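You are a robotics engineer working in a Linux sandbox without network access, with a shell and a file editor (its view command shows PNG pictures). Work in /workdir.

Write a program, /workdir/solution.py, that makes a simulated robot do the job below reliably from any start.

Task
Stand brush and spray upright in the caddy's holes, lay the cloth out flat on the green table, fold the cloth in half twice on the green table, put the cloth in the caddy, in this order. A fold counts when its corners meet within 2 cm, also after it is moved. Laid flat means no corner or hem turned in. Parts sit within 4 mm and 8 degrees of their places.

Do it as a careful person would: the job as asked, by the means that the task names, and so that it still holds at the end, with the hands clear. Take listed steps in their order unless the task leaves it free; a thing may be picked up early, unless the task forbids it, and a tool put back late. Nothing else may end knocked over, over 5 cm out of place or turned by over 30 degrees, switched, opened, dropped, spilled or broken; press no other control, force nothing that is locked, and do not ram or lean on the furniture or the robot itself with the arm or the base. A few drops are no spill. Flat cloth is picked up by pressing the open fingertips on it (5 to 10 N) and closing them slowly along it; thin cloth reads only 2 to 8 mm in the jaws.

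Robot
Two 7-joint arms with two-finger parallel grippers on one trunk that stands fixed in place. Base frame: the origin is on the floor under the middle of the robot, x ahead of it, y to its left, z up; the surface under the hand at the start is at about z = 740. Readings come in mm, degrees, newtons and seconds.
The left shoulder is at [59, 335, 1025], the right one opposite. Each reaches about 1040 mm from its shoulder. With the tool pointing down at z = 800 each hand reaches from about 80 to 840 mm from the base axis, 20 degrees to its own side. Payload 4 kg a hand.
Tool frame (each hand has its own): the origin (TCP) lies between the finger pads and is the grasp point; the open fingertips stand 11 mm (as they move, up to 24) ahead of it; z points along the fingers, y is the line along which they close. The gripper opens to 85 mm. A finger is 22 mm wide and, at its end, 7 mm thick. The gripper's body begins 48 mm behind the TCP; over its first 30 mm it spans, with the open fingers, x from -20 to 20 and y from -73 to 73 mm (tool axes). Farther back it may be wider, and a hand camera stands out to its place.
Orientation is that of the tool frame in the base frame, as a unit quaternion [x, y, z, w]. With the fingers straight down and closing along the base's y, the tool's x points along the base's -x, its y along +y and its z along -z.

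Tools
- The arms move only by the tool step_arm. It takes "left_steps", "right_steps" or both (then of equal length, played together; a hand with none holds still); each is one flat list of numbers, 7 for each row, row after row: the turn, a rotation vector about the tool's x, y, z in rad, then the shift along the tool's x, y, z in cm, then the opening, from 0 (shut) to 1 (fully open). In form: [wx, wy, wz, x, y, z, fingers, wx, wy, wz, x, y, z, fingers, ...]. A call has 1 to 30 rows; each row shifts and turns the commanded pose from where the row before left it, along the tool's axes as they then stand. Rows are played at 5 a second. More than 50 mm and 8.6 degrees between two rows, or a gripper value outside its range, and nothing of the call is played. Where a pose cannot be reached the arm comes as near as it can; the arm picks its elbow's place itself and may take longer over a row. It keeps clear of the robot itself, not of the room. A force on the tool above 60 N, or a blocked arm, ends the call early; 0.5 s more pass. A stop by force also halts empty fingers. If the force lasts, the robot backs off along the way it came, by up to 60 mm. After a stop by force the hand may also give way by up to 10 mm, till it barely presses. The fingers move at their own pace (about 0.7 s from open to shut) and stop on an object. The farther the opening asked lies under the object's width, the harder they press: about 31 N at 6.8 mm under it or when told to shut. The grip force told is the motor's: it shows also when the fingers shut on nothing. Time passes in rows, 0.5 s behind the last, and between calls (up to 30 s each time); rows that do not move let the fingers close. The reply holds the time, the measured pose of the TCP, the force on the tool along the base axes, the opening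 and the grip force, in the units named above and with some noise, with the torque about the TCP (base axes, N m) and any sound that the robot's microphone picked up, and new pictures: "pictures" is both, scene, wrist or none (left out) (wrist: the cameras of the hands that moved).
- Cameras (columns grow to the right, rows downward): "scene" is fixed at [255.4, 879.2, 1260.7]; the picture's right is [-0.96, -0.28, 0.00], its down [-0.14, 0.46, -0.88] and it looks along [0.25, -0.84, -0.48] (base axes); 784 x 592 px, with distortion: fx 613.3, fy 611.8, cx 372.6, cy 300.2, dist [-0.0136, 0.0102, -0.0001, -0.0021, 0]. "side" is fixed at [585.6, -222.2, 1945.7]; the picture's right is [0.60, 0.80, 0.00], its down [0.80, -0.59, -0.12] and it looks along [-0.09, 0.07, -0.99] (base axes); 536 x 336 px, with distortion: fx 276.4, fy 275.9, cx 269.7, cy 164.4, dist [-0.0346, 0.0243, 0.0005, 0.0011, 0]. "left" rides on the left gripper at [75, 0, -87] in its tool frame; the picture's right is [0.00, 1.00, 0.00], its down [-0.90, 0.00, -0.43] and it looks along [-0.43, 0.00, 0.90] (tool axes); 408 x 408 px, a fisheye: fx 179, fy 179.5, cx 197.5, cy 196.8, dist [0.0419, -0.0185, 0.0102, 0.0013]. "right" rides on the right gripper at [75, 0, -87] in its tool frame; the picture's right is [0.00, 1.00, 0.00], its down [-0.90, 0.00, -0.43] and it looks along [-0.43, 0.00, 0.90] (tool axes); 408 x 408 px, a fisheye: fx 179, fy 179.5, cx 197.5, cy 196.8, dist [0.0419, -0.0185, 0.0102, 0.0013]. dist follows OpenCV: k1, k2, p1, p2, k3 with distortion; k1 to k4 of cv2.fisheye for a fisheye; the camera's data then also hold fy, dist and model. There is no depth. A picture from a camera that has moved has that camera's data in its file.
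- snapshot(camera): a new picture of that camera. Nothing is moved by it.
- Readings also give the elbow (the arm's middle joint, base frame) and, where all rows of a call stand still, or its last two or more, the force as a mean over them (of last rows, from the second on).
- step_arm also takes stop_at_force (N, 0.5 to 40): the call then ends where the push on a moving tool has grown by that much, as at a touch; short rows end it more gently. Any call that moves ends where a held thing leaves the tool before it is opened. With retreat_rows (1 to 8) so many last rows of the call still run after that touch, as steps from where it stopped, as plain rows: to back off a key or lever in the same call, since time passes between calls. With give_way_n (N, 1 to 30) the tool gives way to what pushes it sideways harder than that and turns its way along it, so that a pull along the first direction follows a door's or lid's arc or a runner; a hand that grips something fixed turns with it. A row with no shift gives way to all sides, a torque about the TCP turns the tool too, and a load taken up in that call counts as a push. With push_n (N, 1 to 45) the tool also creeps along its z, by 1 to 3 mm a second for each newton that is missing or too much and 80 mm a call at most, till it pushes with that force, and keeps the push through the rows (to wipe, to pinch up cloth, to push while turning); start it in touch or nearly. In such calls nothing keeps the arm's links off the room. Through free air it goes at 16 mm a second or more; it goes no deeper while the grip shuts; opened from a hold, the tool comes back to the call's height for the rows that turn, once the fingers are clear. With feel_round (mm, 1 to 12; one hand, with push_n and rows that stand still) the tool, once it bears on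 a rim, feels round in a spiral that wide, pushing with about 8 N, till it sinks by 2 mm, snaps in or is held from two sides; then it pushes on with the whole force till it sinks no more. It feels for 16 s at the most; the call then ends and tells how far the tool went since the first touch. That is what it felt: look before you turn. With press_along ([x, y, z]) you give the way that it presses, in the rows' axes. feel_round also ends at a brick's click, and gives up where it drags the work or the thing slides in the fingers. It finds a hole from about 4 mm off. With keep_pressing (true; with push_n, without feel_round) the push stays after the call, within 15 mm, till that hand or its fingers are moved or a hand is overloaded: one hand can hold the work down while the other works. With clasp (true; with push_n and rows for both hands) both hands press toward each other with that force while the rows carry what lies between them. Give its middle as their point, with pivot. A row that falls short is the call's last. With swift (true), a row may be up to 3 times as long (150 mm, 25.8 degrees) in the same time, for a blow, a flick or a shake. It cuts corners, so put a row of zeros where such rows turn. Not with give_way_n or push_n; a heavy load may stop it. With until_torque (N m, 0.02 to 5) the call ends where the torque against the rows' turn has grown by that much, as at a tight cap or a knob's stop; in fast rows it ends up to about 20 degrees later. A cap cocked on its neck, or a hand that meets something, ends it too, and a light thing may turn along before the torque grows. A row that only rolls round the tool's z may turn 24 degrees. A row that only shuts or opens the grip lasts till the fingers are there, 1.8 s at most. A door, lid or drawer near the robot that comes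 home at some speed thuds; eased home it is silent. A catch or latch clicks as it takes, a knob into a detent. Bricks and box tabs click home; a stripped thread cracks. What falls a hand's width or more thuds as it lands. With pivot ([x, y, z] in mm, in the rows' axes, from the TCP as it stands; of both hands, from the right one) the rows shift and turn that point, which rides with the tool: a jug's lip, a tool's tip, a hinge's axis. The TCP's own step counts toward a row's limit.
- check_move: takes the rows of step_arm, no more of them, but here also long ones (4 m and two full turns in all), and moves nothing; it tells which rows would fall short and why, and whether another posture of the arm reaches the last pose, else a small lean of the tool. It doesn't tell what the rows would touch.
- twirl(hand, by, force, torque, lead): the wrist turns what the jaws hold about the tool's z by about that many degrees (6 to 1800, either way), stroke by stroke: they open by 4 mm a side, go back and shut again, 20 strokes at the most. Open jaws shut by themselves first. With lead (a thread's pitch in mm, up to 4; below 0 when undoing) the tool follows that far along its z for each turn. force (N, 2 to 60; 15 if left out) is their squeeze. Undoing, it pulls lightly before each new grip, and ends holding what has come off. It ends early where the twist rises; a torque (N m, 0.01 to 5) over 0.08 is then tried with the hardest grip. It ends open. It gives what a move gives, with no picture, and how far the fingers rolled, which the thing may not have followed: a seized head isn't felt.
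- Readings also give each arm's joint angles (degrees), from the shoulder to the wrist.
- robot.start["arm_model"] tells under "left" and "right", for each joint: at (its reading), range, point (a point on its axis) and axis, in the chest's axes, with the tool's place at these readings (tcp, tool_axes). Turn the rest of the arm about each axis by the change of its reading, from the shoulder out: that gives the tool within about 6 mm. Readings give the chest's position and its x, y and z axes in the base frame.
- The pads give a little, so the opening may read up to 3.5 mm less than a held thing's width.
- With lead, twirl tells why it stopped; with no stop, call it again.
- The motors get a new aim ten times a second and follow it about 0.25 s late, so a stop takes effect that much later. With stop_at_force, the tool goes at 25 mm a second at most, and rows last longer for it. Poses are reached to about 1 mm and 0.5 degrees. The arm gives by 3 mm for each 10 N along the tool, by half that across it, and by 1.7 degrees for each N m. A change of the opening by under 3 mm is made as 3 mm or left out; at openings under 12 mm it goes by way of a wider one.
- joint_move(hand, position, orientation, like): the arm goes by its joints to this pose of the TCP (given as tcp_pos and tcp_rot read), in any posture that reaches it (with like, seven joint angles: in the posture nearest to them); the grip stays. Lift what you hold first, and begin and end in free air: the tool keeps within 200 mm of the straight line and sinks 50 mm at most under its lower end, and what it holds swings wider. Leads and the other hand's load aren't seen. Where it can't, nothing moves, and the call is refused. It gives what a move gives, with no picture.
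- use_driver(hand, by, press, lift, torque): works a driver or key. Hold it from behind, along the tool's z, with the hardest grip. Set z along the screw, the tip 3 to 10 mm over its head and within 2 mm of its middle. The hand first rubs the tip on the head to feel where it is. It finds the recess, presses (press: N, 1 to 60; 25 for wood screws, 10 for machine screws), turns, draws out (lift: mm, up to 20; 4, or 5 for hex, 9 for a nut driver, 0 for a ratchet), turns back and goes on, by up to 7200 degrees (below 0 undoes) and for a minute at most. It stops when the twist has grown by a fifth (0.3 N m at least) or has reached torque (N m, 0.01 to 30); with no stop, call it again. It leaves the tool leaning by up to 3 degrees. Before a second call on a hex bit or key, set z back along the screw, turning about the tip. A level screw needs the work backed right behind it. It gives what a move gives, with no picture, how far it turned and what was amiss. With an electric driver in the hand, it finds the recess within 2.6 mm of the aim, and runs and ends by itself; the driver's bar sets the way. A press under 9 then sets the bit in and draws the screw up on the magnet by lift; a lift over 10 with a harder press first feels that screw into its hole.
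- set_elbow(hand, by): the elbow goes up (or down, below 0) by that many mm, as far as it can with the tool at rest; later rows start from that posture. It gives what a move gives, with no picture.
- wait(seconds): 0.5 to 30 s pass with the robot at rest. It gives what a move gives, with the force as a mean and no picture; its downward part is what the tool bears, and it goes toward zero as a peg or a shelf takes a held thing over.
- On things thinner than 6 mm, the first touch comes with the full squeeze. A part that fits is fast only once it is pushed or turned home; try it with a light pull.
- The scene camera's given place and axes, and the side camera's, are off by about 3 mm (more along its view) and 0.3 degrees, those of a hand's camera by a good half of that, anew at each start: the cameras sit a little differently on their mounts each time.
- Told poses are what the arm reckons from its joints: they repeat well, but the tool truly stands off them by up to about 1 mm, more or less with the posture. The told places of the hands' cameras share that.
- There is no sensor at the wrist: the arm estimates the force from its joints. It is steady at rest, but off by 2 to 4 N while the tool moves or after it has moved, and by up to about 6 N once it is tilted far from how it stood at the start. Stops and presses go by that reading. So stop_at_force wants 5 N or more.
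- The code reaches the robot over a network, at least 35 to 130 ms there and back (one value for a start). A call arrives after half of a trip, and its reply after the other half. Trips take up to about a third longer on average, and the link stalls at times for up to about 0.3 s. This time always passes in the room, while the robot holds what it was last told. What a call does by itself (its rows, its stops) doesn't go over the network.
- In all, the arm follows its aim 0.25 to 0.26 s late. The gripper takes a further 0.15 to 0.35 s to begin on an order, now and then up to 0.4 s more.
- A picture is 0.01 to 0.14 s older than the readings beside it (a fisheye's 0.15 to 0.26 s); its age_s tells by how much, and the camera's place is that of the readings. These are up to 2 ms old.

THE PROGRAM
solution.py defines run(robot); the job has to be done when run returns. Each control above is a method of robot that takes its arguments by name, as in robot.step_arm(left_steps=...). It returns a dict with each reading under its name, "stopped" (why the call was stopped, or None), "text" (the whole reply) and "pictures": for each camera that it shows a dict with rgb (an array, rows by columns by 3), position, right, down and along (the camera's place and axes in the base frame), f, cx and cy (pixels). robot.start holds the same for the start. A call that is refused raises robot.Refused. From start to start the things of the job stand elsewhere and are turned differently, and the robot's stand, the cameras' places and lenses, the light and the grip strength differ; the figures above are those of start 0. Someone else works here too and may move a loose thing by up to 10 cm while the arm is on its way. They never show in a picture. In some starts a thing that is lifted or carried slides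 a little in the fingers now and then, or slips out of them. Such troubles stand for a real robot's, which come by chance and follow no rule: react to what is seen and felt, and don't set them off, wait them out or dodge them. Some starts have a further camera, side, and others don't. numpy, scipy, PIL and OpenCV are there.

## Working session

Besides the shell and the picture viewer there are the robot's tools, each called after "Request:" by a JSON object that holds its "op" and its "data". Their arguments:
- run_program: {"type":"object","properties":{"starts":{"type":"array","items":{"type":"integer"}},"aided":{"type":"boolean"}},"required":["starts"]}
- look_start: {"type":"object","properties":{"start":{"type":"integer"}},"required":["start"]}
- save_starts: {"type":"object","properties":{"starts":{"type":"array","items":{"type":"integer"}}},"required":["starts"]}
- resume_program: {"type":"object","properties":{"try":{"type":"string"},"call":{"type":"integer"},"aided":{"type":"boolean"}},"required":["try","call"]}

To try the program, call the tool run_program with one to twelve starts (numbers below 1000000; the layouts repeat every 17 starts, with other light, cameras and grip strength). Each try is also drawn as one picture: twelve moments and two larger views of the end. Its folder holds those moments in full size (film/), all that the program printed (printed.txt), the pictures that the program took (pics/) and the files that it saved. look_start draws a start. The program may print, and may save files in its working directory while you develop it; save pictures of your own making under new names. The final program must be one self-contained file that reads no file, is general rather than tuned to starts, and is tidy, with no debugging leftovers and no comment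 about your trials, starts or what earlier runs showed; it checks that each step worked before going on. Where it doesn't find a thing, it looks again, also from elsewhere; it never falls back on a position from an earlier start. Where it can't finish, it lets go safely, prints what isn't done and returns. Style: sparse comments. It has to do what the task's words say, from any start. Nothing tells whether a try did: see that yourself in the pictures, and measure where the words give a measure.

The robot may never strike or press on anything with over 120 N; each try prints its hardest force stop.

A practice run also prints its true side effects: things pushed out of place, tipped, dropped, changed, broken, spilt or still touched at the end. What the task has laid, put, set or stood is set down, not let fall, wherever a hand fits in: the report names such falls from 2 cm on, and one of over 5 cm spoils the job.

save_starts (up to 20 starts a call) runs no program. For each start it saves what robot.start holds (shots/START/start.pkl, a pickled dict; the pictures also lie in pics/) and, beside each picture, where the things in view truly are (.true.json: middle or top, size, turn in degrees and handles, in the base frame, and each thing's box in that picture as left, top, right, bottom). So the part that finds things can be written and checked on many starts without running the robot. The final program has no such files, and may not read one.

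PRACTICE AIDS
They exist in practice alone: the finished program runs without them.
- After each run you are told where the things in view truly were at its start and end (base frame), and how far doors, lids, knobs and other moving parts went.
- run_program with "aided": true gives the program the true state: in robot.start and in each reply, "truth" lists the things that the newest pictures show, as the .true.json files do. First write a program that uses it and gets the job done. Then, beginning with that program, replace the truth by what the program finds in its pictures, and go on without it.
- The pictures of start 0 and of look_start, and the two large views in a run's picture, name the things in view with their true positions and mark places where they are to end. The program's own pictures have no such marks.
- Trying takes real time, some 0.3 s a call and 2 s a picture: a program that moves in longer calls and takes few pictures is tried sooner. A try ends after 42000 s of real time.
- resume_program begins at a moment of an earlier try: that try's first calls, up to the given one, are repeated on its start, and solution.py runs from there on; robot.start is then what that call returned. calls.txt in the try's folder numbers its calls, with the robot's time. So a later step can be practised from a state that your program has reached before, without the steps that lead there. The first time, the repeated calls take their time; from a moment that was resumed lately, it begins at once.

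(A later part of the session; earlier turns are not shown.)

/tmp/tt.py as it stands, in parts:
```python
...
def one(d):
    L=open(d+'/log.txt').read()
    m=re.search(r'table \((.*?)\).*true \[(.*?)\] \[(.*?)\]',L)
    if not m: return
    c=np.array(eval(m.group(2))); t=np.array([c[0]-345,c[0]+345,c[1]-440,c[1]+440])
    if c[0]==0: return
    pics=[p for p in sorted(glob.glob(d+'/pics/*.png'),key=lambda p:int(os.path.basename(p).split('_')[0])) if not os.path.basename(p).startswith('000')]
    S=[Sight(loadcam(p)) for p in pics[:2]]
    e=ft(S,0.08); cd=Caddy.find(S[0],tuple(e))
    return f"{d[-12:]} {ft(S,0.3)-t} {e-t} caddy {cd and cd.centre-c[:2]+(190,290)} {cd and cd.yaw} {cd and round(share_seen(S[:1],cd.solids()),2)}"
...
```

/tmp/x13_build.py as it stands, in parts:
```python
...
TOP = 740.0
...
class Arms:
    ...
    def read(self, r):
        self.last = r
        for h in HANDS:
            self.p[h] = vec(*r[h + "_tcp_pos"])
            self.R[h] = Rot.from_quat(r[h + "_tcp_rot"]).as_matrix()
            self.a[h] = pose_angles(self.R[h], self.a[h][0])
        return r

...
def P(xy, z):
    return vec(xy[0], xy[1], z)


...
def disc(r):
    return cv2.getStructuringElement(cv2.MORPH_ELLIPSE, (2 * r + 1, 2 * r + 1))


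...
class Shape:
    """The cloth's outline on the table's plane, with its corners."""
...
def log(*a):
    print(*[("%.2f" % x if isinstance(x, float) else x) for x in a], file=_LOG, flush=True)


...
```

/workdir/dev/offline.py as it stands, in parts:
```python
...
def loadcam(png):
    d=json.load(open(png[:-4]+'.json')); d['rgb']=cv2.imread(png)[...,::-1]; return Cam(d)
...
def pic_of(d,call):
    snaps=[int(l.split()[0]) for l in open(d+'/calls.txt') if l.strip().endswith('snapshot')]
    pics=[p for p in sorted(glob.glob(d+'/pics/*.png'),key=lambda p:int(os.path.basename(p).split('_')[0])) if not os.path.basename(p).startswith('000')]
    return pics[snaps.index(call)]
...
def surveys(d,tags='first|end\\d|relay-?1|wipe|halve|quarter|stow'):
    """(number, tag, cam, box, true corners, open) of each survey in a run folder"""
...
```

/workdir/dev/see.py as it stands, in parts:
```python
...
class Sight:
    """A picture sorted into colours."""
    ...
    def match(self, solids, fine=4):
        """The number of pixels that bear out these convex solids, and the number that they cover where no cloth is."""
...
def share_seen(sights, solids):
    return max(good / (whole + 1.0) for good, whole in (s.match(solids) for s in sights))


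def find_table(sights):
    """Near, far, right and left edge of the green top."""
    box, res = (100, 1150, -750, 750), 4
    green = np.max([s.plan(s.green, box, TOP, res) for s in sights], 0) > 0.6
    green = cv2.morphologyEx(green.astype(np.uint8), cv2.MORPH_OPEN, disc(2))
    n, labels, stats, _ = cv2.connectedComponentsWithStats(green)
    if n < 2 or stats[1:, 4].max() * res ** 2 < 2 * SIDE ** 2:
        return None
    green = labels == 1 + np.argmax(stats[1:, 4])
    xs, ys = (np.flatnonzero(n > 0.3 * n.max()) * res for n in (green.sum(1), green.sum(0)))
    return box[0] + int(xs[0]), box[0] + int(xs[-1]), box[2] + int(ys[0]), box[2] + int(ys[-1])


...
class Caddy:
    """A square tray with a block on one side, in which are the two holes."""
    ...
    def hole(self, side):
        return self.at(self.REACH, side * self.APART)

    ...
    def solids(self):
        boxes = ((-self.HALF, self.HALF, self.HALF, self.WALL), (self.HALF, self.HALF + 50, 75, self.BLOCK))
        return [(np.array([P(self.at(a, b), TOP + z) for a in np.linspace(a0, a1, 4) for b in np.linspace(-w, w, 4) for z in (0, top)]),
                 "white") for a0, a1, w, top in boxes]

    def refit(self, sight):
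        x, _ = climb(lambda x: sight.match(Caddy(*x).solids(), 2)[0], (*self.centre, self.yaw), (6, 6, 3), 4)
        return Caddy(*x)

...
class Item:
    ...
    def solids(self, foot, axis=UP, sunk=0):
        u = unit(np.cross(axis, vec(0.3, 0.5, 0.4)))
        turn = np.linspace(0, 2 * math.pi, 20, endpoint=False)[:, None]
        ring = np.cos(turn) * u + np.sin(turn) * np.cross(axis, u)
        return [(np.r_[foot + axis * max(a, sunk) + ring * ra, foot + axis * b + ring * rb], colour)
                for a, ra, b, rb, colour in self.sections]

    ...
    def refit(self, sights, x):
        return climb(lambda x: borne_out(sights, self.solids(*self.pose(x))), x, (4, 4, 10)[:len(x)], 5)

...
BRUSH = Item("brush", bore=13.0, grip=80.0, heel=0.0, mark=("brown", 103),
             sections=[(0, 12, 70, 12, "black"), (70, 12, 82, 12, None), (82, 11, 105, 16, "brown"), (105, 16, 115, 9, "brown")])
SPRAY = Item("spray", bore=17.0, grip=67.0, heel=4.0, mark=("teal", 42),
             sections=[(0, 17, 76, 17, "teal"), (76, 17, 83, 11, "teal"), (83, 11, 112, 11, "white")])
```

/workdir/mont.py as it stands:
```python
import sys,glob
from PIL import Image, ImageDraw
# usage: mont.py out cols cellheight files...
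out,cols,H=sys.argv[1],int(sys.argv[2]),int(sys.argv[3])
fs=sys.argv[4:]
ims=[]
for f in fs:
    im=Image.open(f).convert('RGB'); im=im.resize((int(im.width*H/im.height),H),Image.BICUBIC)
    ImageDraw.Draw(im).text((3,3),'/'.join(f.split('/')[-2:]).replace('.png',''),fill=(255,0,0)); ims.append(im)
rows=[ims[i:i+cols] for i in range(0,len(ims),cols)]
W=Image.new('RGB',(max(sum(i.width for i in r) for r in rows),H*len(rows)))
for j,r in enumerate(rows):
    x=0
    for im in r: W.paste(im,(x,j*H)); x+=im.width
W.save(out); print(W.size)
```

```bash
cd /workdir; sed -i "s#^    L=open(d+'/log.txt').read()#    if not os.path.exists(d+'/log.txt'): return\n    L=open(d+'/log.txt').read()#; s/Pool(8)/Pool(2)/" /tmp/tt.py; time python3 /tmp/tt.py
```

```text
/028_start36 [ -6.   4. -10.   2.] [-10.   4. -14.   2.] caddy [ 2.  -2.8] 0.375 0.77
/028_start37 [ 0. -2. -2. -2.] [-4. -2. -2. -2.] caddy [0.5 1. ] 0.0 0.97
/028_start38 [-4. -2. -6.  6.] [-8. -2. -6.  6.] caddy [-0.5 -3. ] 0.0 0.98
/028_start39 [-10.   0.  -6.   2.] [-10.   0. -14.   2.] caddy [-1.  -2.8] 0.0 0.96
/028_start40 [-6.  0. -2.  6.] [-6.  4. -6.  6.] caddy [2.2 0.8] 0.375 0.95
/028_start41 [ 0.  2. -2. -2.] [ 0.  2. -6.  2.] caddy [1.5 0. ] -0.375 0.96
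/028_start42 [-6.  4. -6.  2.] [ -6.   4. -10.   2.] caddy [ 1.5 -1.8] 0.375 0.99
/028_start43 [-6.  4. -6.  2.] [ -6.   4. -10.   2.] caddy [ 3.  -6.2] 0.0 0.96
/028_start44 [-14.   4.  -6.   2.] [-14.   4.  -6.   2.] caddy [ 1.  -4.5] 0.0 0.98
/028_start45 [-6.  0. -4.  0.] [-6.  0. -8.  4.] caddy [ 3.8 -1.2] 0.375 0.93
/028_start51 [-6.  0. -6.  2.] [-6.  0. -6.  2.] caddy [ 3.  -2.2] 0.0 0.97
/028_start52 [-4.  2. -8.  0.] [-8.  2. -8.  0.] caddy [ 4.  -0.5] 0.0 0.99
/030_start53 [-10.   0.  -6.  -2.] [-10.   0.  -6.   2.] caddy [-1.7 -0.8] 0.0 0.98
/030_start54 [  0.   6. -10.   2.] [ -4.   6. -14.   2.] caddy [ 2.  -6.5] 0.75 0.99
/030_start55 [ 0. -2. -6. -2.] [-4. -2. -6. -2.] caddy [ 2.7 -1.5] 0.375 0.94
/030_start56 [-6.  4. -6.  2.] [-6.  4. -6.  2.] caddy [-0.8 -2.2] 0.0 0.9
/030_start57 [-6.  0. -6. -2.] [ -6.   0. -10.  -2.] caddy [-1.5 -3.2] -0.375 0.99
/030_start58 [-8.  2. -6.  6.] [-12.   2.  -6.   6.] caddy [ 3.  -1.5] 0.0 0.96
/030_start59 [-6.  4. -6. -2.] [-10.   4.  -6.   2.] caddy [ 0.5 -3. ] 0.0 0.98
/030_start60 [-2.  4. -6.  2.] [ -2.   4. -10.   2.] caddy [ 4.  -4.8] 0.0 0.97
/030_start61 [-6.  0. -6.  2.] [-6.  4. -6.  2.] caddy [ 1.5 -3. ] 0.375 0.98
/030_start62 [ -6.   0. -20.   0.] [ -6.   4. -20.   0.] caddy [ 0.8 -2. ] 0.0 0.97
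/030_start63 [-6.  0. -6. -2.] [-6.  0. -6.  2.] caddy [ 3.8 -2.2] 0.0 0.98
/030_start64 [ -4.   2. -12.   0.] [ -8.   2. -12.   4.] caddy [ 1.  -6.8] 0.0 0.98
/031_start65 [-6.  0. -4.  0.] [-6.  0. -8.  0.] caddy [2.2 0.2] 0.375 0.96
/031_start66 [-6.  4. -4.  4.] [-6.  4. -8.  4.] caddy [-0.8 -2.8] 0.0 0.98
/031_start67 [-4. -2. -4.  0.] [-8. -2. -4.  0.] caddy [ 2.5 -1. ] 0.0 0.98
/031_start68 [-6.  0. -6.  2.] [-6.  4. -6.  2.] caddy [3. 0.] 0.0 0.98
/031_start69 [ 0.  6. -8. -4.] [-4. 10. -8.  0.] caddy [ 2.8 -3.5] 0.0 0.99
/031_start70 [-6.  0. -2.  6.] [-6.  0. -2.  6.] caddy [-1.5  1.8] 0.0 0.98
/031_start71 [ -4.   2. -10.  -2.] [ -8.   6. -10.   2.] caddy [ 4. -4.] 0.0 0.98
/031_start72 [ -4.   6. -10.   2.] [ -4.   6. -10.   2.] caddy [ 1.2 -4. ] 0.0 0.98
/031_start73 [-6.  4. -6. -2.] [-6.  4. -6. -2.] caddy [ 0.8 -1.5] 0.375 0.96
/031_start74 [-6.  0. -6. -2.] [ -6.   0. -10.  -2.] caddy [-0. -4.] -0.375 0.96
/031_start75 [-4. -2. -6.  2.] [-8. -2. -6.  2.] caddy [ 0.2 -1.5] 0.0 0.93
/031_start76 [-2.  0. -6.  2.] [-6.  0. -6.  2.] caddy [ 0.8 -0.8] 0.0 0.97
/037_start77 [ -6.   4. -10.   2.] [ -6.   4. -14.   2.] caddy [ 0.  -3.5] 0.375 0.98
/037_start78 [-6.  4. -6.  2.] [-6.  4. -6.  2.] caddy [ 2.2 -3. ] 0.375 0.98
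/037_start79 [-6. -8. -4.  4.] [-10.  -8.  -4.   4.] caddy [ 0.5 -1. ] 0.375 0.97
/037_start80 [ -2.   4. -10.   2.] [ -6.   4. -10.   2.] caddy [ 1.5 -4.8] 0.375 0.98
/037_start81 [ 0.  2. -4.  4.] [-4.  6. -4.  8.] caddy [ 2.8 -1.8] 0.0 0.97
/037_start82 [-10.   4.   0.   0.] [-10.   4.  -4.   0.] caddy [4.2 1.2] 0.0 0.97
/037_start83 [-6.  4. -8. -4.] [ -6.   4. -12.   0.] caddy [ 0.  -2.2] 0.375 0.98
/037_start84 [ 0. -2.  0.  4.] [-4. -2. -4.  4.] caddy [1.2 2. ] 0.375 0.98
/037_start85 [-10.   4.  -6.   2.] [-10.   4. -10.   6.] caddy [ 2.8 -1. ] 0.0 0.97
/037_start86 [-4.  2. -8.  8.] [-8.  2. -8.  8.] caddy [ 2.5 -4.2] 0.0 0.96
/037_start87 [-6.  0. -6.  2.] [-6.  0. -6.  2.] caddy [ 0.  -0.8] 0.375 0.99
/037_start88 [-4.  2. -6.  2.] [-8.  6. -6.  2.] caddy [3.2 1.5] -0.375 0.98
045_start100 [-2.  4. -4.  0.] [-2.  4. -8.  0.] caddy [ 1. -2.] -0.375 0.96
045_start103 [ 0.  2. -8.  0.] [-4.  2. -8.  4.] caddy [ 0.5 -3.5] 0.0 0.98
045_start104 [-2.  0. -2. -2.] [-2.  0. -2.  2.] caddy [ 2.5 -1.2] 0.375 0.97
/045_start89 [ 8.  2. -6. -2.] [  0.   2. -10.  -2.] caddy [ 1.5 -1.8] 0.0 0.98
/045_start90 [-2.  8. -6.  6.] [-2.  8. -6.  6.] caddy [ 6.3 -3. ] 0.0 0.89
/045_start92 [ 0.  2. -2.  2.] [-8.  2. -6.  2.] caddy [ 4.8 -1.5] 0.0 0.99
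/045_start93 [ -6.   4. -10.  -2.] [-10.   4. -10.  -2.] caddy [ 1.2 -4.8] 0.0 0.98
/045_start94 [-6.  0. -6. -2.] [-6.  0. -6.  2.] caddy [ 2.2 -2.2] 0.0 0.98
/045_start96 [ -6.   4. -12.   4.] [ -6.   8. -12.   4.] caddy [ 0.  -5.2] -0.75 0.98
/045_start97 [-6.  0. -6.  2.] [-6.  0. -6.  2.] caddy [3.8 0. ] 0.0 0.98
/045_start98 [0. 2. 0. 0.] [-4.  2.  0.  4.] caddy [2.8 0. ] 0.0 0.99
/045_start99 [-10.   4.  -4.   4.] [-10.   4.  -4.   4.] caddy [ 3.5 -2.5] 0.0 0.97
real	0m14.252s
user	0m27.061s
sys	0m0.620s
```

```bash
cd /workdir; sed -i 's/n > 0.3 \* n.max()/n > 0.15 * n.max()/' dev/see.py; cat > /tmp/ti.py <<'E'
exec(open('/workdir/dev/offline.py').read())
from multiprocessing import Pool
def one(d):
    if not os.path.exists(d+'/log.txt'): return
    L=open(d+'/log.txt').read()
    m=re.search(r'table \((.*?)\).*true \[(.*?)\] \[(.*?)\]',L)
    if not m: return
    c=np.array(eval(m.group(2)))
    if c[0]==0: return
    true=Caddy(c[0]-190,c[1]-290,0); out=[]; lines=L.split('\n'); last=0
    for i,l in enumerate(lines):
        mm=re.match(r'  #(\d+)',l)
        if mm: last=int(mm.group(1))
        if 'in hole?' in l and len(out)<2:
            try: p=pic_of(d,last+1)
            except ValueError: continue
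            s=Sight(loadcam(p)); k=true.refit(s); item=BRUSH if 'brush' in l else SPRAY
            sol=item.solids(P(k.hole(1 if item is BRUSH else -1),TOP+4),sunk=30)
            mark=[(a,b if b==item.mark[0] else None) for a,b in sol]
            out.append('%s %s %.2f | all %.2f mark %.2f'%(item.name,k.centre-true.centre,share_seen([s],k.solids()),share_seen([s],sol),share_seen([s],mark)))
    mm=re.search(r'== \d+ first call=(\d+)',L)
    if mm:
        s=Sight(loadcam(pic_of(d,int(mm.group(1))))); k=true.refit(s); o='park %s %.2f'%(k.centre-true.centre,share_seen([s],k.solids()))
        for item in (BRUSH,SPRAY):
            sol=item.solids(P(k.hole(1 if item is BRUSH else -1),TOP+4),sunk=30)
            mark=[(a,b if b==item.mark[0] else None) for a,b in sol]
            o+=' %.2f/%.2f'%(share_seen([s],sol),share_seen([s],mark))
        out.append(o)
    return d[-11:]+' '+'  '.join(out)
with Pool(2) as P_: 
    for r in P_.map(one,sorted(glob.glob('/workdir/runs/0[34]*_start*'))):
        if r: print(r)
E
time python3 /tmp/ti.py
```

```text
030_start53 brush [-0.8 -2.2] 0.96 | all 0.45 mark 0.58  spray [0.8 3. ] 0.91 | all 0.68 mark 0.56  park [-2.2  3. ] 0.96 0.32/0.43 0.63/0.53
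030_start54 brush [ 2.2 -6. ] 0.97 | all 0.37 mark 0.52  spray [0.  4.5] 0.91 | all 0.63 mark 0.48  park [-5.2  3. ] 0.96 0.38/0.47 0.55/0.46
030_start55 brush [ 2.2 -0.8] 0.96 | all 0.45 mark 0.56  spray [0.  1.5] 0.92 | all 0.65 mark 0.54  park [ 1.5 -0.8] 0.95 0.37/0.49 0.46/0.17
030_start56 brush [ 0.8 -1.5] 0.96 | all 0.41 mark 0.53  spray [0.  0.8] 0.91 | all 0.71 mark 0.62  park [-2.2 -1.5] 0.95 0.34/0.43 0.60/0.52
030_start57 brush [-0.8 -3.8] 0.96 | all 0.52 mark 0.63  spray [1.5 1.5] 0.92 | all 0.70 mark 0.59  park [ 0.  -4.5] 0.95 0.37/0.52 0.42/0.19
030_start58 brush [ 2.2 -0.8] 0.96 | all 0.57 mark 0.69  spray [-1.5 -0.8] 0.91 | all 0.79 mark 0.76  park [2.2 0. ] 0.94 0.53/0.61 0.69/0.56
030_start59 brush [ 2.2 -3. ] 0.96 | all 0.47 mark 0.59  spray [-1.5  3. ] 0.92 | all 0.74 mark 0.65  park [-5.2  2.2] 0.96 0.27/0.35 0.60/0.54
030_start60 brush [ 3.8 -3. ] 0.96 | all 0.47 mark 0.61  spray [-1.5  0.8] 0.90 | all 0.62 mark 0.48  park [-3.8  0. ] 0.95 0.37/0.48 0.58/0.44
030_start61 brush [ 1.5 -1.5] 0.96 | all 0.54 mark 0.60  spray [-0.8  1.5] 0.91 | all 0.76 mark 0.71  park [ 3.  -0.8] 0.95 0.44/0.53 0.59/0.34
030_start62 brush [ 0.8 -0.8] 0.95 | all 0.53 mark 0.60  spray [0.8 0.8] 0.91 | all 0.72 mark 0.67  park [ 0.8 -1.5] 0.92 0.45/0.50 0.56/0.61
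030_start63 brush [ 3.  -2.2] 0.86 | all 0.38 mark 0.52  spray [-2.2  3. ] 0.92 | all 0.75 mark 0.63  park [-4.5  1.5] 0.95 0.30/0.45 0.55/0.41
030_start64 brush [ 0.8 -6. ] 0.96 | all 0.35 mark 0.47  spray [-0.8  6. ] 0.88 | all 0.62 mark 0.49  park [ 0.8 -3. ] 0.96 0.25/0.41 0.58/0.39
031_start65 brush [3.  0.8] 0.95 | all 0.53 mark 0.67  spray [-1.5  2.2] 0.89 | all 0.65 mark 0.56  park [3.  1.5] 0.92 0.34/0.49 0.38/0.09
031_start66 brush [ 0.  -2.2] 0.96 | all 0.44 mark 0.57  spray [0. 3.] 0.91 | all 0.72 mark 0.64  park [-2.2  3. ] 0.96 0.33/0.40 0.61/0.52
031_start67 brush [ 1.5 -1.5] 0.93 | all 0.52 mark 0.63  spray [-1.5  0. ] 0.89 | all 0.65 mark 0.60  park [ 1.5 -2.2] 0.94 0.32/0.48 0.55/0.44
031_start68 brush [1.5 1.5] 0.95 | all 0.42 mark 0.55  spray [-0.8 -0.8] 0.91 | all 0.71 mark 0.64  park [-0.8 -1.5] 0.95 0.37/0.52 0.63/0.56
031_start69 brush [ 3. -3.] 0.97 | all 0.43 mark 0.56  spray [-0.8  1.5] 0.91 | all 0.66 mark 0.53  park [-3.8  0. ] 0.96 0.44/0.49 0.58/0.54
031_start70 brush [0.  1.5] 0.96 | all 0.44 mark 0.58  spray [3.  2.2] 0.89 | all 0.58 mark 0.44  park [0. 0.] 0.92 0.33/0.49 0.43/0.05
031_start71 brush [ 3.  -4.5] 0.96 | all 0.50 mark 0.64  spray [-1.5  2.2] 0.91 | all 0.66 mark 0.55  park [-3.   1.5] 0.95 0.48/0.56 0.60/0.53
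031_start72 brush [ 0.8 -3.8] 0.96 | all 0.46 mark 0.58  spray [0.  4.5] 0.91 | all 0.74 mark 0.68  park [-2.2  3. ] 0.95 0.51/0.57 0.54/0.57
031_start73 brush [0.8 0. ] 0.95 | all 0.51 mark 0.62  spray [0.  2.2] 0.90 | all 0.68 mark 0.62  park [-0.8 -0.8] 0.94 0.37/0.44 0.68/0.63
031_start74 brush [ 0.8 -4.5] 0.92 | all 0.51 mark 0.65  spray [0.  1.5] 0.91 | all 0.63 mark 0.53  park [-2.2  0.8] 0.92 0.40/0.54 0.54/0.48
031_start75 brush [ 0.8 -0.8] 0.96 | all 0.50 mark 0.59  spray [-2.2 -0.8] 0.92 | all 0.76 mark 0.66  park [-0.8  0. ] 0.96 0.43/0.49 0.64/0.48
031_start76 brush [ 0.8 -0.8] 0.93 | all 0.51 mark 0.64  spray [-0.8 -0.8] 0.91 | all 0.69 mark 0.59  park [ 0.8 -0.8] 0.94 0.39/0.54 0.41/0.16
037_start77 brush [ 0.  -2.2] 0.96 | all 0.47 mark 0.65  spray [0.  2.2] 0.90 | all 0.67 mark 0.56  park [-1.5  3. ] 0.95 0.46/0.60 0.53/0.42
037_start78 brush [ 2.2 -1.5] 0.96 | all 0.50 mark 0.62  spray [-1.5  1.5] 0.91 | all 0.72 mark 0.60  park [-3.   1.5] 0.95 0.40/0.49 0.60/0.49
037_start79 brush [0. 0.] 0.94 | all 0.50 mark 0.64  spray [-0.8 -0.8] 0.90 | all 0.62 mark 0.39  park [-1.5 -0.8] 0.94 0.21/0.39 0.46/0.18
037_start80 brush [ 0.8 -3.8] 0.91 | all 0.37 mark 0.49  spray [0.  6.8] 0.91 | all 0.67 mark 0.57  park [ 3.8 -3. ] 0.90 0.38/0.50 0.47/0.21
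037_start81 brush [ 2.2 -2.2] 0.94 | all 0.44 mark 0.58  spray [-0.8  1.5] 0.85 | all 0.56 mark 0.40  park [-3.  -0.8] 0.95 0.35/0.40 0.62/0.57
037_start82 brush [3.  0.8] 0.88 | all 0.50 mark 0.63  spray [-1.5 -0.8] 0.90 | all 0.72 mark 0.66  park [3.  1.5] 0.95 0.34/0.48 0.52/0.25
037_start83 brush [ 1.5 -3. ] 0.94 | all 0.31 mark 0.42  spray [-1.5  1.5] 0.90 | all 0.69 mark 0.55  park [-3.  -0.8] 0.90 0.30/0.42 0.55/0.41
037_start84 brush [0.8 2.2] 0.83 | all 0.57 mark 0.67  spray [0.8 0. ] 0.89 | all 0.72 mark 0.68  park [-0.8  1.5] 0.94 0.38/0.54 0.61/0.47
037_start85 brush [ 1.5 -0.8] 0.95 | all 0.50 mark 0.66  spray [0.  0.8] 0.91 | all 0.74 mark 0.70  park [-1.5  0.8] 0.95 0.44/0.54 0.68/0.64
037_start86 brush [ 1.5 -3.8] 0.94 | all 0.52 mark 0.62  spray [-1.5  3.8] 0.90 | all 0.79 mark 0.75  park [ 3.  -2.2] 0.93 0.40/0.52 0.68/0.61
037_start87 brush [ 0.  -0.8] 0.96 | all 0.48 mark 0.63  spray [2.2 3. ] 0.86 | all 0.64 mark 0.50  park [ 1.5 -2.2] 0.91 0.32/0.50 0.36/0.08
037_start88 brush [3.  2.2] 0.95 | all 0.50 mark 0.61  spray [-1.5  3.8] 0.85 | all 0.67 mark 0.64  park [3. 0.] 0.94 0.46/0.56 0.61/0.48
45_start100 brush [1.5 0. ] 0.90 | all 0.53 mark 0.65  spray [-2.2  2.2] 0.88 | all 0.67 mark 0.64  park [-3.8  0. ] 0.92 0.44/0.55 0.57/0.54
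45_start103 brush [ 0.  -2.2] 0.96 | all 0.54 mark 0.65  spray [0. 3.] 0.91 | all 0.79 mark 0.76  park [-3.   2.2] 0.96 0.54/0.53 0.73/0.73
45_start104 brush [ 1.5 -0.8] 0.95 | all 0.52 mark 0.63  spray [0.  1.5] 0.91 | all 0.73 mark 0.67  park [1.5 0. ] 0.94 0.46/0.60 0.56/0.28
045_start89 brush [ 1.5 -3. ] 0.95 | all 0.50 mark 0.60  spray [0.  2.2] 0.91 | all 0.74 mark 0.66  park [ 2.2 -3. ] 0.95 0.49/0.58 0.60/0.40
045_start90 brush [ 6.  -1.5] 0.96 | all 0.46 mark 0.54  spray [-0.8  2.2] 0.91 | all 0.71 mark 0.62  park [ 6.  -0.8] 0.95 0.40/0.45 0.61/0.37
045_start92 brush [ 3.8 -0.8] 0.96 | all 0.56 mark 0.66  spray [-1.5 -0.8] 0.92 | all 0.78 mark 0.70  park [3.8 0. ] 0.95 0.51/0.59 0.58/0.41
045_start93 brush [ 1.5 -4.5] 0.97 | all 0.43 mark 0.53  spray [-0.8  3.8] 0.91 | all 0.75 mark 0.66  park [-4.5  3. ] 0.96 0.32/0.43 0.63/0.58
045_start94 brush [1.5 0. ] 0.96 | all 0.50 mark 0.59  spray [-0.8  0. ] 0.92 | all 0.74 mark 0.66  park [-2.2 -0.8] 0.95 0.38/0.49 0.61/0.50
045_start96 brush [ 0.  -4.5] 0.96 | all 0.42 mark 0.55  spray [0.8 6.8] 0.91 | all 0.65 mark 0.58  park [ 0.8 -3. ] 0.94 0.31/0.40 0.54/0.54
045_start97 brush [ 3.  -1.5] 0.92 | all 0.33 mark 0.50
045_start98 brush [1.5 0. ] 0.97 | all 0.49 mark 0.60  spray [-1.5  1.5] 0.88 | all 0.72 mark 0.59  park [1.5 1.5] 0.95 0.36/0.53 0.61/0.43
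045_start99 brush [ 3.  -0.8] 0.96 | all 0.50 mark 0.61  spray [-3.  0.] 0.92 | all 0.77 mark 0.72  park [-4.5 -1.5] 0.95 0.48/0.54 0.72/0.67
real	0m5.679s
user	0m10.125s
sys	0m0.514s
```

```bash
cd /workdir; grep -H "stage?.*whole False" runs/0[34]*_start*/log.txt | cut -c6-200; grep -H -B3 "moved!" runs/0[34]*_start*/log.txt | grep -E "moved" | cut -c6-100; cat dev/mock7.py
```

```text
030_start53/log.txt:   stage? area 0.781 stray 29.4 skew 21.4 whole False [249.1 267.4 297.7 307.5] gaps [196. 268. 270. 308. 331. 400.] open 0.78
030_start56/log.txt:   stage? area 0.267 stray 36.6 skew 16.9 whole False [ 50.6 100.7 250.  286.2] gaps [ 12.  99. 108. 210. 283. 286.] open 0.28
030_start57/log.txt:   stage? area 0.264 stray 47.6 skew 14.7 whole False [ 61.   83.2 267.2 324.7] gaps [112. 121. 122. 182. 245. 302.] open 0.28
030_start59/log.txt:   stage? area 0.211 stray 43.3 skew 49.3 whole False [ 84.9 128.5 184.6 242.6] gaps [ 37.  58.  72. 190. 206. 259.] open 0.22
030_start64/log.txt:   stage? area 0.340 stray 62.7 skew 39.0 whole False [ 50.1 217.9 241.1 252. ] gaps [ 64. 149. 161. 196. 212. 279.] open 0.33
031_start65/log.txt:   stage? area 0.250 stray 8.5 skew 2.9 whole False [153.7 156.5 157.3 168.7] gaps [ 7.  8. 12. 15. 16. 18.] open 0.27
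031_start66/log.txt:   stage? area 0.275 stray 36.7 skew 79.2 whole False [ 27.2 164.5 257.7 328.7] gaps [ 39.  46.  83. 202. 227. 254.] open 0.29
031_start73/log.txt:   stage? area 0.246 stray 9.9 skew 9.8 whole False [145.5 153.9 155.3 155.4] gaps [ 8. 11. 18. 45. 45. 49.] open 0.27
031_start74/log.txt:   stage? area 0.237 stray 7.1 skew 0.0 whole False [150.9 152.1 154.1 163.5] gaps [ 4.  5.  6. 16. 17. 21.] open 0.26
031_start75/log.txt:   stage? area 0.235 stray 10.4 skew 20.1 whole False [145.7 149.3 150.3 154.8] gaps [ 9. 10. 13. 24. 27. 29.] open 0.25
031_start76/log.txt:   stage? area 0.253 stray 8.8 skew 0.2 whole False [152.  157.3 161.  166.4] gaps [ 7. 10. 16. 16. 19. 25.] open 0.26
037_start82/log.txt:   stage? area 0.361 stray 46.5 skew 7.7 whole False [101.5 106.  310.9 313.9] gaps [ 97. 105. 107. 202. 204. 309.] open 0.37
045_start89/log.txt:   stage? area 0.445 stray 31.6 skew 9.8 whole False [ 74.4 157.6 320.2 328.8] gaps [ 11.  19. 308. 312. 317. 321.] open 0.51
045_start89/log.txt:   stage? area 0.045 stray 23.4 skew 1.0 whole False [ 13.6  35.3 152.  154.9] gaps [ 51.  61. 216. 227. 234. 234.] open 0.10
045_start92/log.txt:   stage? area 0.157 stray 20.1 skew 10.7 whole False [ 57.1  93.1 212.1 219.6] gaps [ 57. 121. 163. 248. 281. 400.] open 0.12
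045_start99/log.txt:   stage? area 0.820 stray 27.0 skew 6.3 whole False [265.7 272.9 304.2 307.5] gaps [229. 244. 293. 305. 348. 401.] open 0.81
030_start58/log.txt:   moved!
030_start58/log.txt:   moved!
030_start58/log.txt:   moved!
030_start58/log.txt:   moved!
030_start58/log.txt:   moved!
030_start58/log.txt:   moved!
030_start58/log.txt:   moved!
030_start58/log.txt:   moved!
030_start58/log.txt:   moved!
030_start58/log.txt:   moved!
030_start58/log.txt:   moved!
030_start58/log.txt:   moved!
030_start58/log.txt:   moved!
030_start58/log.txt:   moved!
037_start77/log.txt:   moved!
037_start85/log.txt:   moved!
037_start87/log.txt:   moved!
import sys,os
os.makedirs('/tmp/mk_start0',exist_ok=True); os.chdir('/tmp/mk_start0')
if os.path.exists('log.txt'): os.remove('log.txt')
exec(open('/workdir/solution.py').read())
sys.path.insert(0,'/workdir/dev'); import mock, json, glob
k=int(sys.argv[1]); variant=sys.argv[2]; K=int(sys.argv[3]) if len(sys.argv)>3 else 0
TT={t['name']:t for f in glob.glob(f'/workdir/shots/{k}/pics/*.true.json') for t in json.load(open(f))['things']}
tb=TT['green table']['top']
BLUE=(55,120,200)
def sq(c,a,b,turn=0):
    d=toward(turn); return [P(vec(*c)+d*i*a/2+perp(d)*j*b/2,741.5) for i,j in ((1,1),(-1,1),(-1,-1),(1,-1))]
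class Script:
    n=0; st=0; k=0; over=False
    def held(s,m,h): return 4.0
    def polys(s,m,cam):
        hi=[h for h in HANDS if m.w[h]==0 and m.p[h][2]>1200]
        if hi:
            t=m.p[hi[0]]+24*m.R[hi[0]][:,2]; return [([t,t+vec(60,0,-250),t+vec(0,0,-400),t+vec(-60,0,-250)],BLUE)]
        if any(m.w[h]==0 for h in HANDS) and s.st==0:
            x=max(345,job.near+60); return [([vec(x,job.mid+200,741),vec(x+210,job.mid+10,741),vec(x,job.mid-180,741)],BLUE)]
        mid=job.mid; N=job.near
        c=vec(N+210,mid) if variant!='n' else vec(max(325,N+85)+150,mid)
        turn={'a':8,'r':-12,'s':0,'n':5}[variant]
        if s.over: return [(sq((430,job.edge[1]+27-(157 if s.st==2 else 78)),156,314 if s.st==2 else 156),BLUE)]
        if s.st==0: return [(sq((430,200 if variant!='r' else -60),150,120,20),BLUE)]
        if s.st==1 and s.k<4: return [(sq(c,280,315,turn) if variant!='s' else sq(c,315,280,turn),BLUE)]
        return [([None,sq((N+250 if variant!='n' else 520,mid),314,314,2),sq((N+170,mid),155,315),sq((430,job.left-210),156,156),sq(job.caddy.centre,155,155)][s.st],BLUE)]
sc=Script(); rb=Spy(mock.Mock(k,Cam,sc)); rb.cloth=None; rb.learn=lambda r:None
def jm(hand,position,orientation,like):
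    log('JOINT MOVE',hand,np.round(rb._r.arm[hand].q)); a=rb._r.arm[hand]; a.q=np.array(like,float); rb._r.R[hand]=Rot.from_quat(orientation).as_matrix(); a.go(rb._r.p[hand],rb._r.R[hand]); return rb._r.reply()
rb._r.joint_move=jm
job=Job(rb); job.stowed=False
job.near,job.far,job.right,job.left=tb[0]-345,tb[0]+345,tb[1]-440,tb[1]+440
job.caddy=Caddy(tb[0]-190,tb[1]-290,0); job.mid=max(0,job.caddy.centre[1]+107.5+215)
job.find_caddy=lambda s,again=False:True
job.move({"left": job.camera_over("left", vec(500, 200), 470, 270),"right": job.camera_over("right", vec(530, -320), 470, 90)})
def after(name,f):
    g=getattr(job,name)
    def w(*a):
        r=g(*a); f(); return r
    setattr(job,name,w)
def setst(n):
    def f(): sc.st=n; sc.k+=(n==1); sc.over=False
    return f
after('open_out',setst(1)); after('smooth',setst(1)); after('halve',setst(2)); after('quarter',setst(3)); after('stow',setst(4))
after('slide',lambda: setattr(sc,'over',True)); left_edge=lambda cam,near: near[1]; peek=lambda *a:None
job.cap=1e9; job.redo=0; job.last_held=vec(1,0)
job.do_cloth()
print('table',tb,'t',rb.t)
for l in open('log.txt'):
    if 'MOCK' in l: print('   ',l.split('|')[0][:14],l[l.index('MOCK'):].strip())
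    elif l.startswith('==') or 'JOINT' in l or 'moved' in l: print(l.split()[2] if l.startswith('==') else l.strip(),end=' ')
print()
```

```bash
cd /workdir; grep -A1 "stage?.*whole False" runs/045_start99/log.txt runs/037_start82/log.txt runs/031_start76/log.txt runs/031_start74/log.txt | grep "==" | cut -c1-80; python3 mont.py /tmp/m.png 4 420 runs/045_start99/09_wipe.png $(grep -A1 "stage?.*whole False" runs/037_start82/log.txt | grep "==" | awk '{print "runs/037_start82/"$2"_"$3".png"}') $(grep -A1 "stage?.*whole False" runs/031_start76/log.txt | grep "==" | awk '{print "runs/031_start76/"$2"_"$3".png"}') runs/045_start92/28_end0.png
```

```text
runs/045_start99/log.txt-== 09 wipe call=95 t=194.2 real=1593 true [[519, -140, 
runs/037_start82/log.txt-== 06 first call=70 t=134.7 real=988 true [[481, -114, 
runs/031_start76/log.txt-== 14 end0 call=194 t=376.7 real=2499 true [[242, -236,
runs/031_start74/log.txt-== 21 end0 call=225 t=468.7 real=3568 true [[202, -78, 
(2155, 420)
```

View /tmp/m.png

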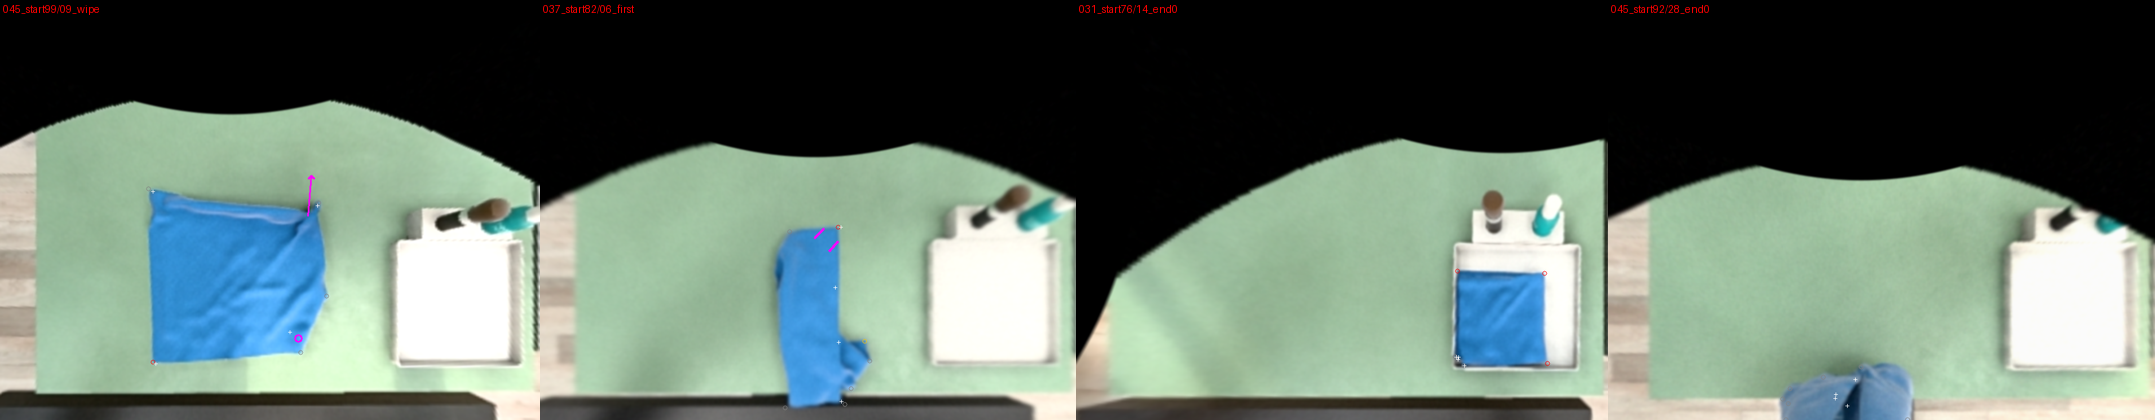

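```bash
cd /workdir; cat > /tmp/tw.py <<'E'
exec(open('/workdir/dev/offline.py').read())
ims=[]
for d,n in (('045_start99','09'),('031_start76','14'),('031_start74','21'),('031_start73',None),('031_start65',None),('031_start75',None)):
    for num,tag,p,box,tc,op in surveys('/workdir/runs/'+d):
        if (n and num!=n) or (not n and not 0.2<op<0.3): continue
        cam=loadcam(p); s=Shape(cam,box,TOP+3)
        light=s.image.sum(-1); dark=(light<0.3*np.median(light[light>90]))
        hid=dark&(cv2.dilate(s.mask,disc(2))==0)&(cv2.dilate(s.mask,disc(11))>0)
        print(d,num,tag,s.whole,hid.sum(),np.median(light[light>90]),np.argwhere(hid)[:2]+s.origin, s.c.min(0),box)
        if not s.whole:
            im=np.clip(s.image*1.2,0,255).astype(np.uint8)[...,::-1].copy(); im[hid]=(0,0,255); cv2.drawContours(im,cv2.findContours(s.mask,cv2.RETR_EXTERNAL,cv2.CHAIN_APPROX_NONE)[0],-1,(0,255,255),1); ims.append(cv2.resize(im[:500][::-1,::-1],(900,500)))
if ims: cv2.imwrite('/tmp/m.png',np.hstack(ims[:2]))
E
python3 /tmp/tw.py
```

```text
045_start99 09 wipe False 6 424.14493 [[ 511. -123.]
 [ 511. -122.]] [ 242. -155.] (140, 884, -534, 394)
031_start76 14 end0 False 11 424.57758 [[ 241. -226.]
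 [ 241. -225.]] [ 240. -381.] (148, 880, -486, 442)
031_start74 21 end0 False 375 431.26633 [[169. -67.]
 [169. -66.]] [ 180.  -102.9] (144, 880, -486, 438)
031_start73 03 first True 0 431.20935 [] [233.3  48. ] (144, 884, -586, 338)
031_start73 17 first False 335 431.86005 [[163. -31.]
 [163. -30.]] [154. -92.] (144, 884, -586, 338)
031_start65 03 first True 0 431.39108 [] [267.  78.] (144, 880, -534, 390)
031_start65 14 first False 241 436.3495 [[172. -53.]
 [172. -52.]] [183. -92.] (144, 880, -534, 390)
031_start75 19 end0 False 449 435.42804 [[196. -24.]
 [196. -23.]] [ 196. -115.] (196, 928, -486, 442)
```

```bash
cd /workdir; ls dev; wc -l dev/*.py | tail -40; cat mk.sh; cat mx.sh
```

```text
base.py
cloth.py
cloth_v1.py
dbg.py
e1.py
e2.py
e3.py
e4.py
exbase.py
exp_col.py
geom.py
hands.py
hang.py
items.py
job.py
job0.py
mock.py
mock6.py
mock7.py
motion.py
offline.py
old
see.py
shape.py
t1.py
t2.py
t3.py
t4.py
t5.py
t6.py
t7.py
x1.py
x10.py
x11.py
x12.py
x13.py
x14.py
x2.py
x3.py
x4.py
x5.py
x6.py
x7.py
x8.py
x9.py
xb.py
xc.py
xz.py
    82 dev/exbase.py
    21 dev/exp_col.py
    67 dev/geom.py
    84 dev/hands.py
    39 dev/hang.py
   190 dev/items.py
   101 dev/job.py
    22 dev/job0.py
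    98 dev/mock.py
    36 dev/mock6.py
    53 dev/mock7.py
   100 dev/motion.py
    25 dev/offline.py
   228 dev/see.py
   173 dev/shape.py
    31 dev/t1.py
    36 dev/t2.py
   110 dev/t3.py
    56 dev/t4.py
    40 dev/t5.py
   101 dev/t6.py
    24 dev/t7.py
    25 dev/x1.py
    25 dev/x10.py
    28 dev/x11.py
    47 dev/x12.py
    21 dev/x13.py
    45 dev/x14.py
    51 dev/x2.py
    53 dev/x3.py
    40 dev/x4.py
    50 dev/x5.py
    11 dev/x6.py
    34 dev/x7.py
    47 dev/x8.py
    37 dev/x9.py
    95 dev/xb.py
    88 dev/xc.py
    27 dev/xz.py
  3524 total
#!/bin/sh
cd /workdir/dev; cat "$@" > ../solution.py; python3 -m py_compile ../solution.py && echo ok; date
#!/bin/sh
cd /workdir; ./mk.sh base.py motion.py geom.py shape.py see.py hang.py dbg.py hands.py items.py cloth.py job.py xz.py "$@"
```

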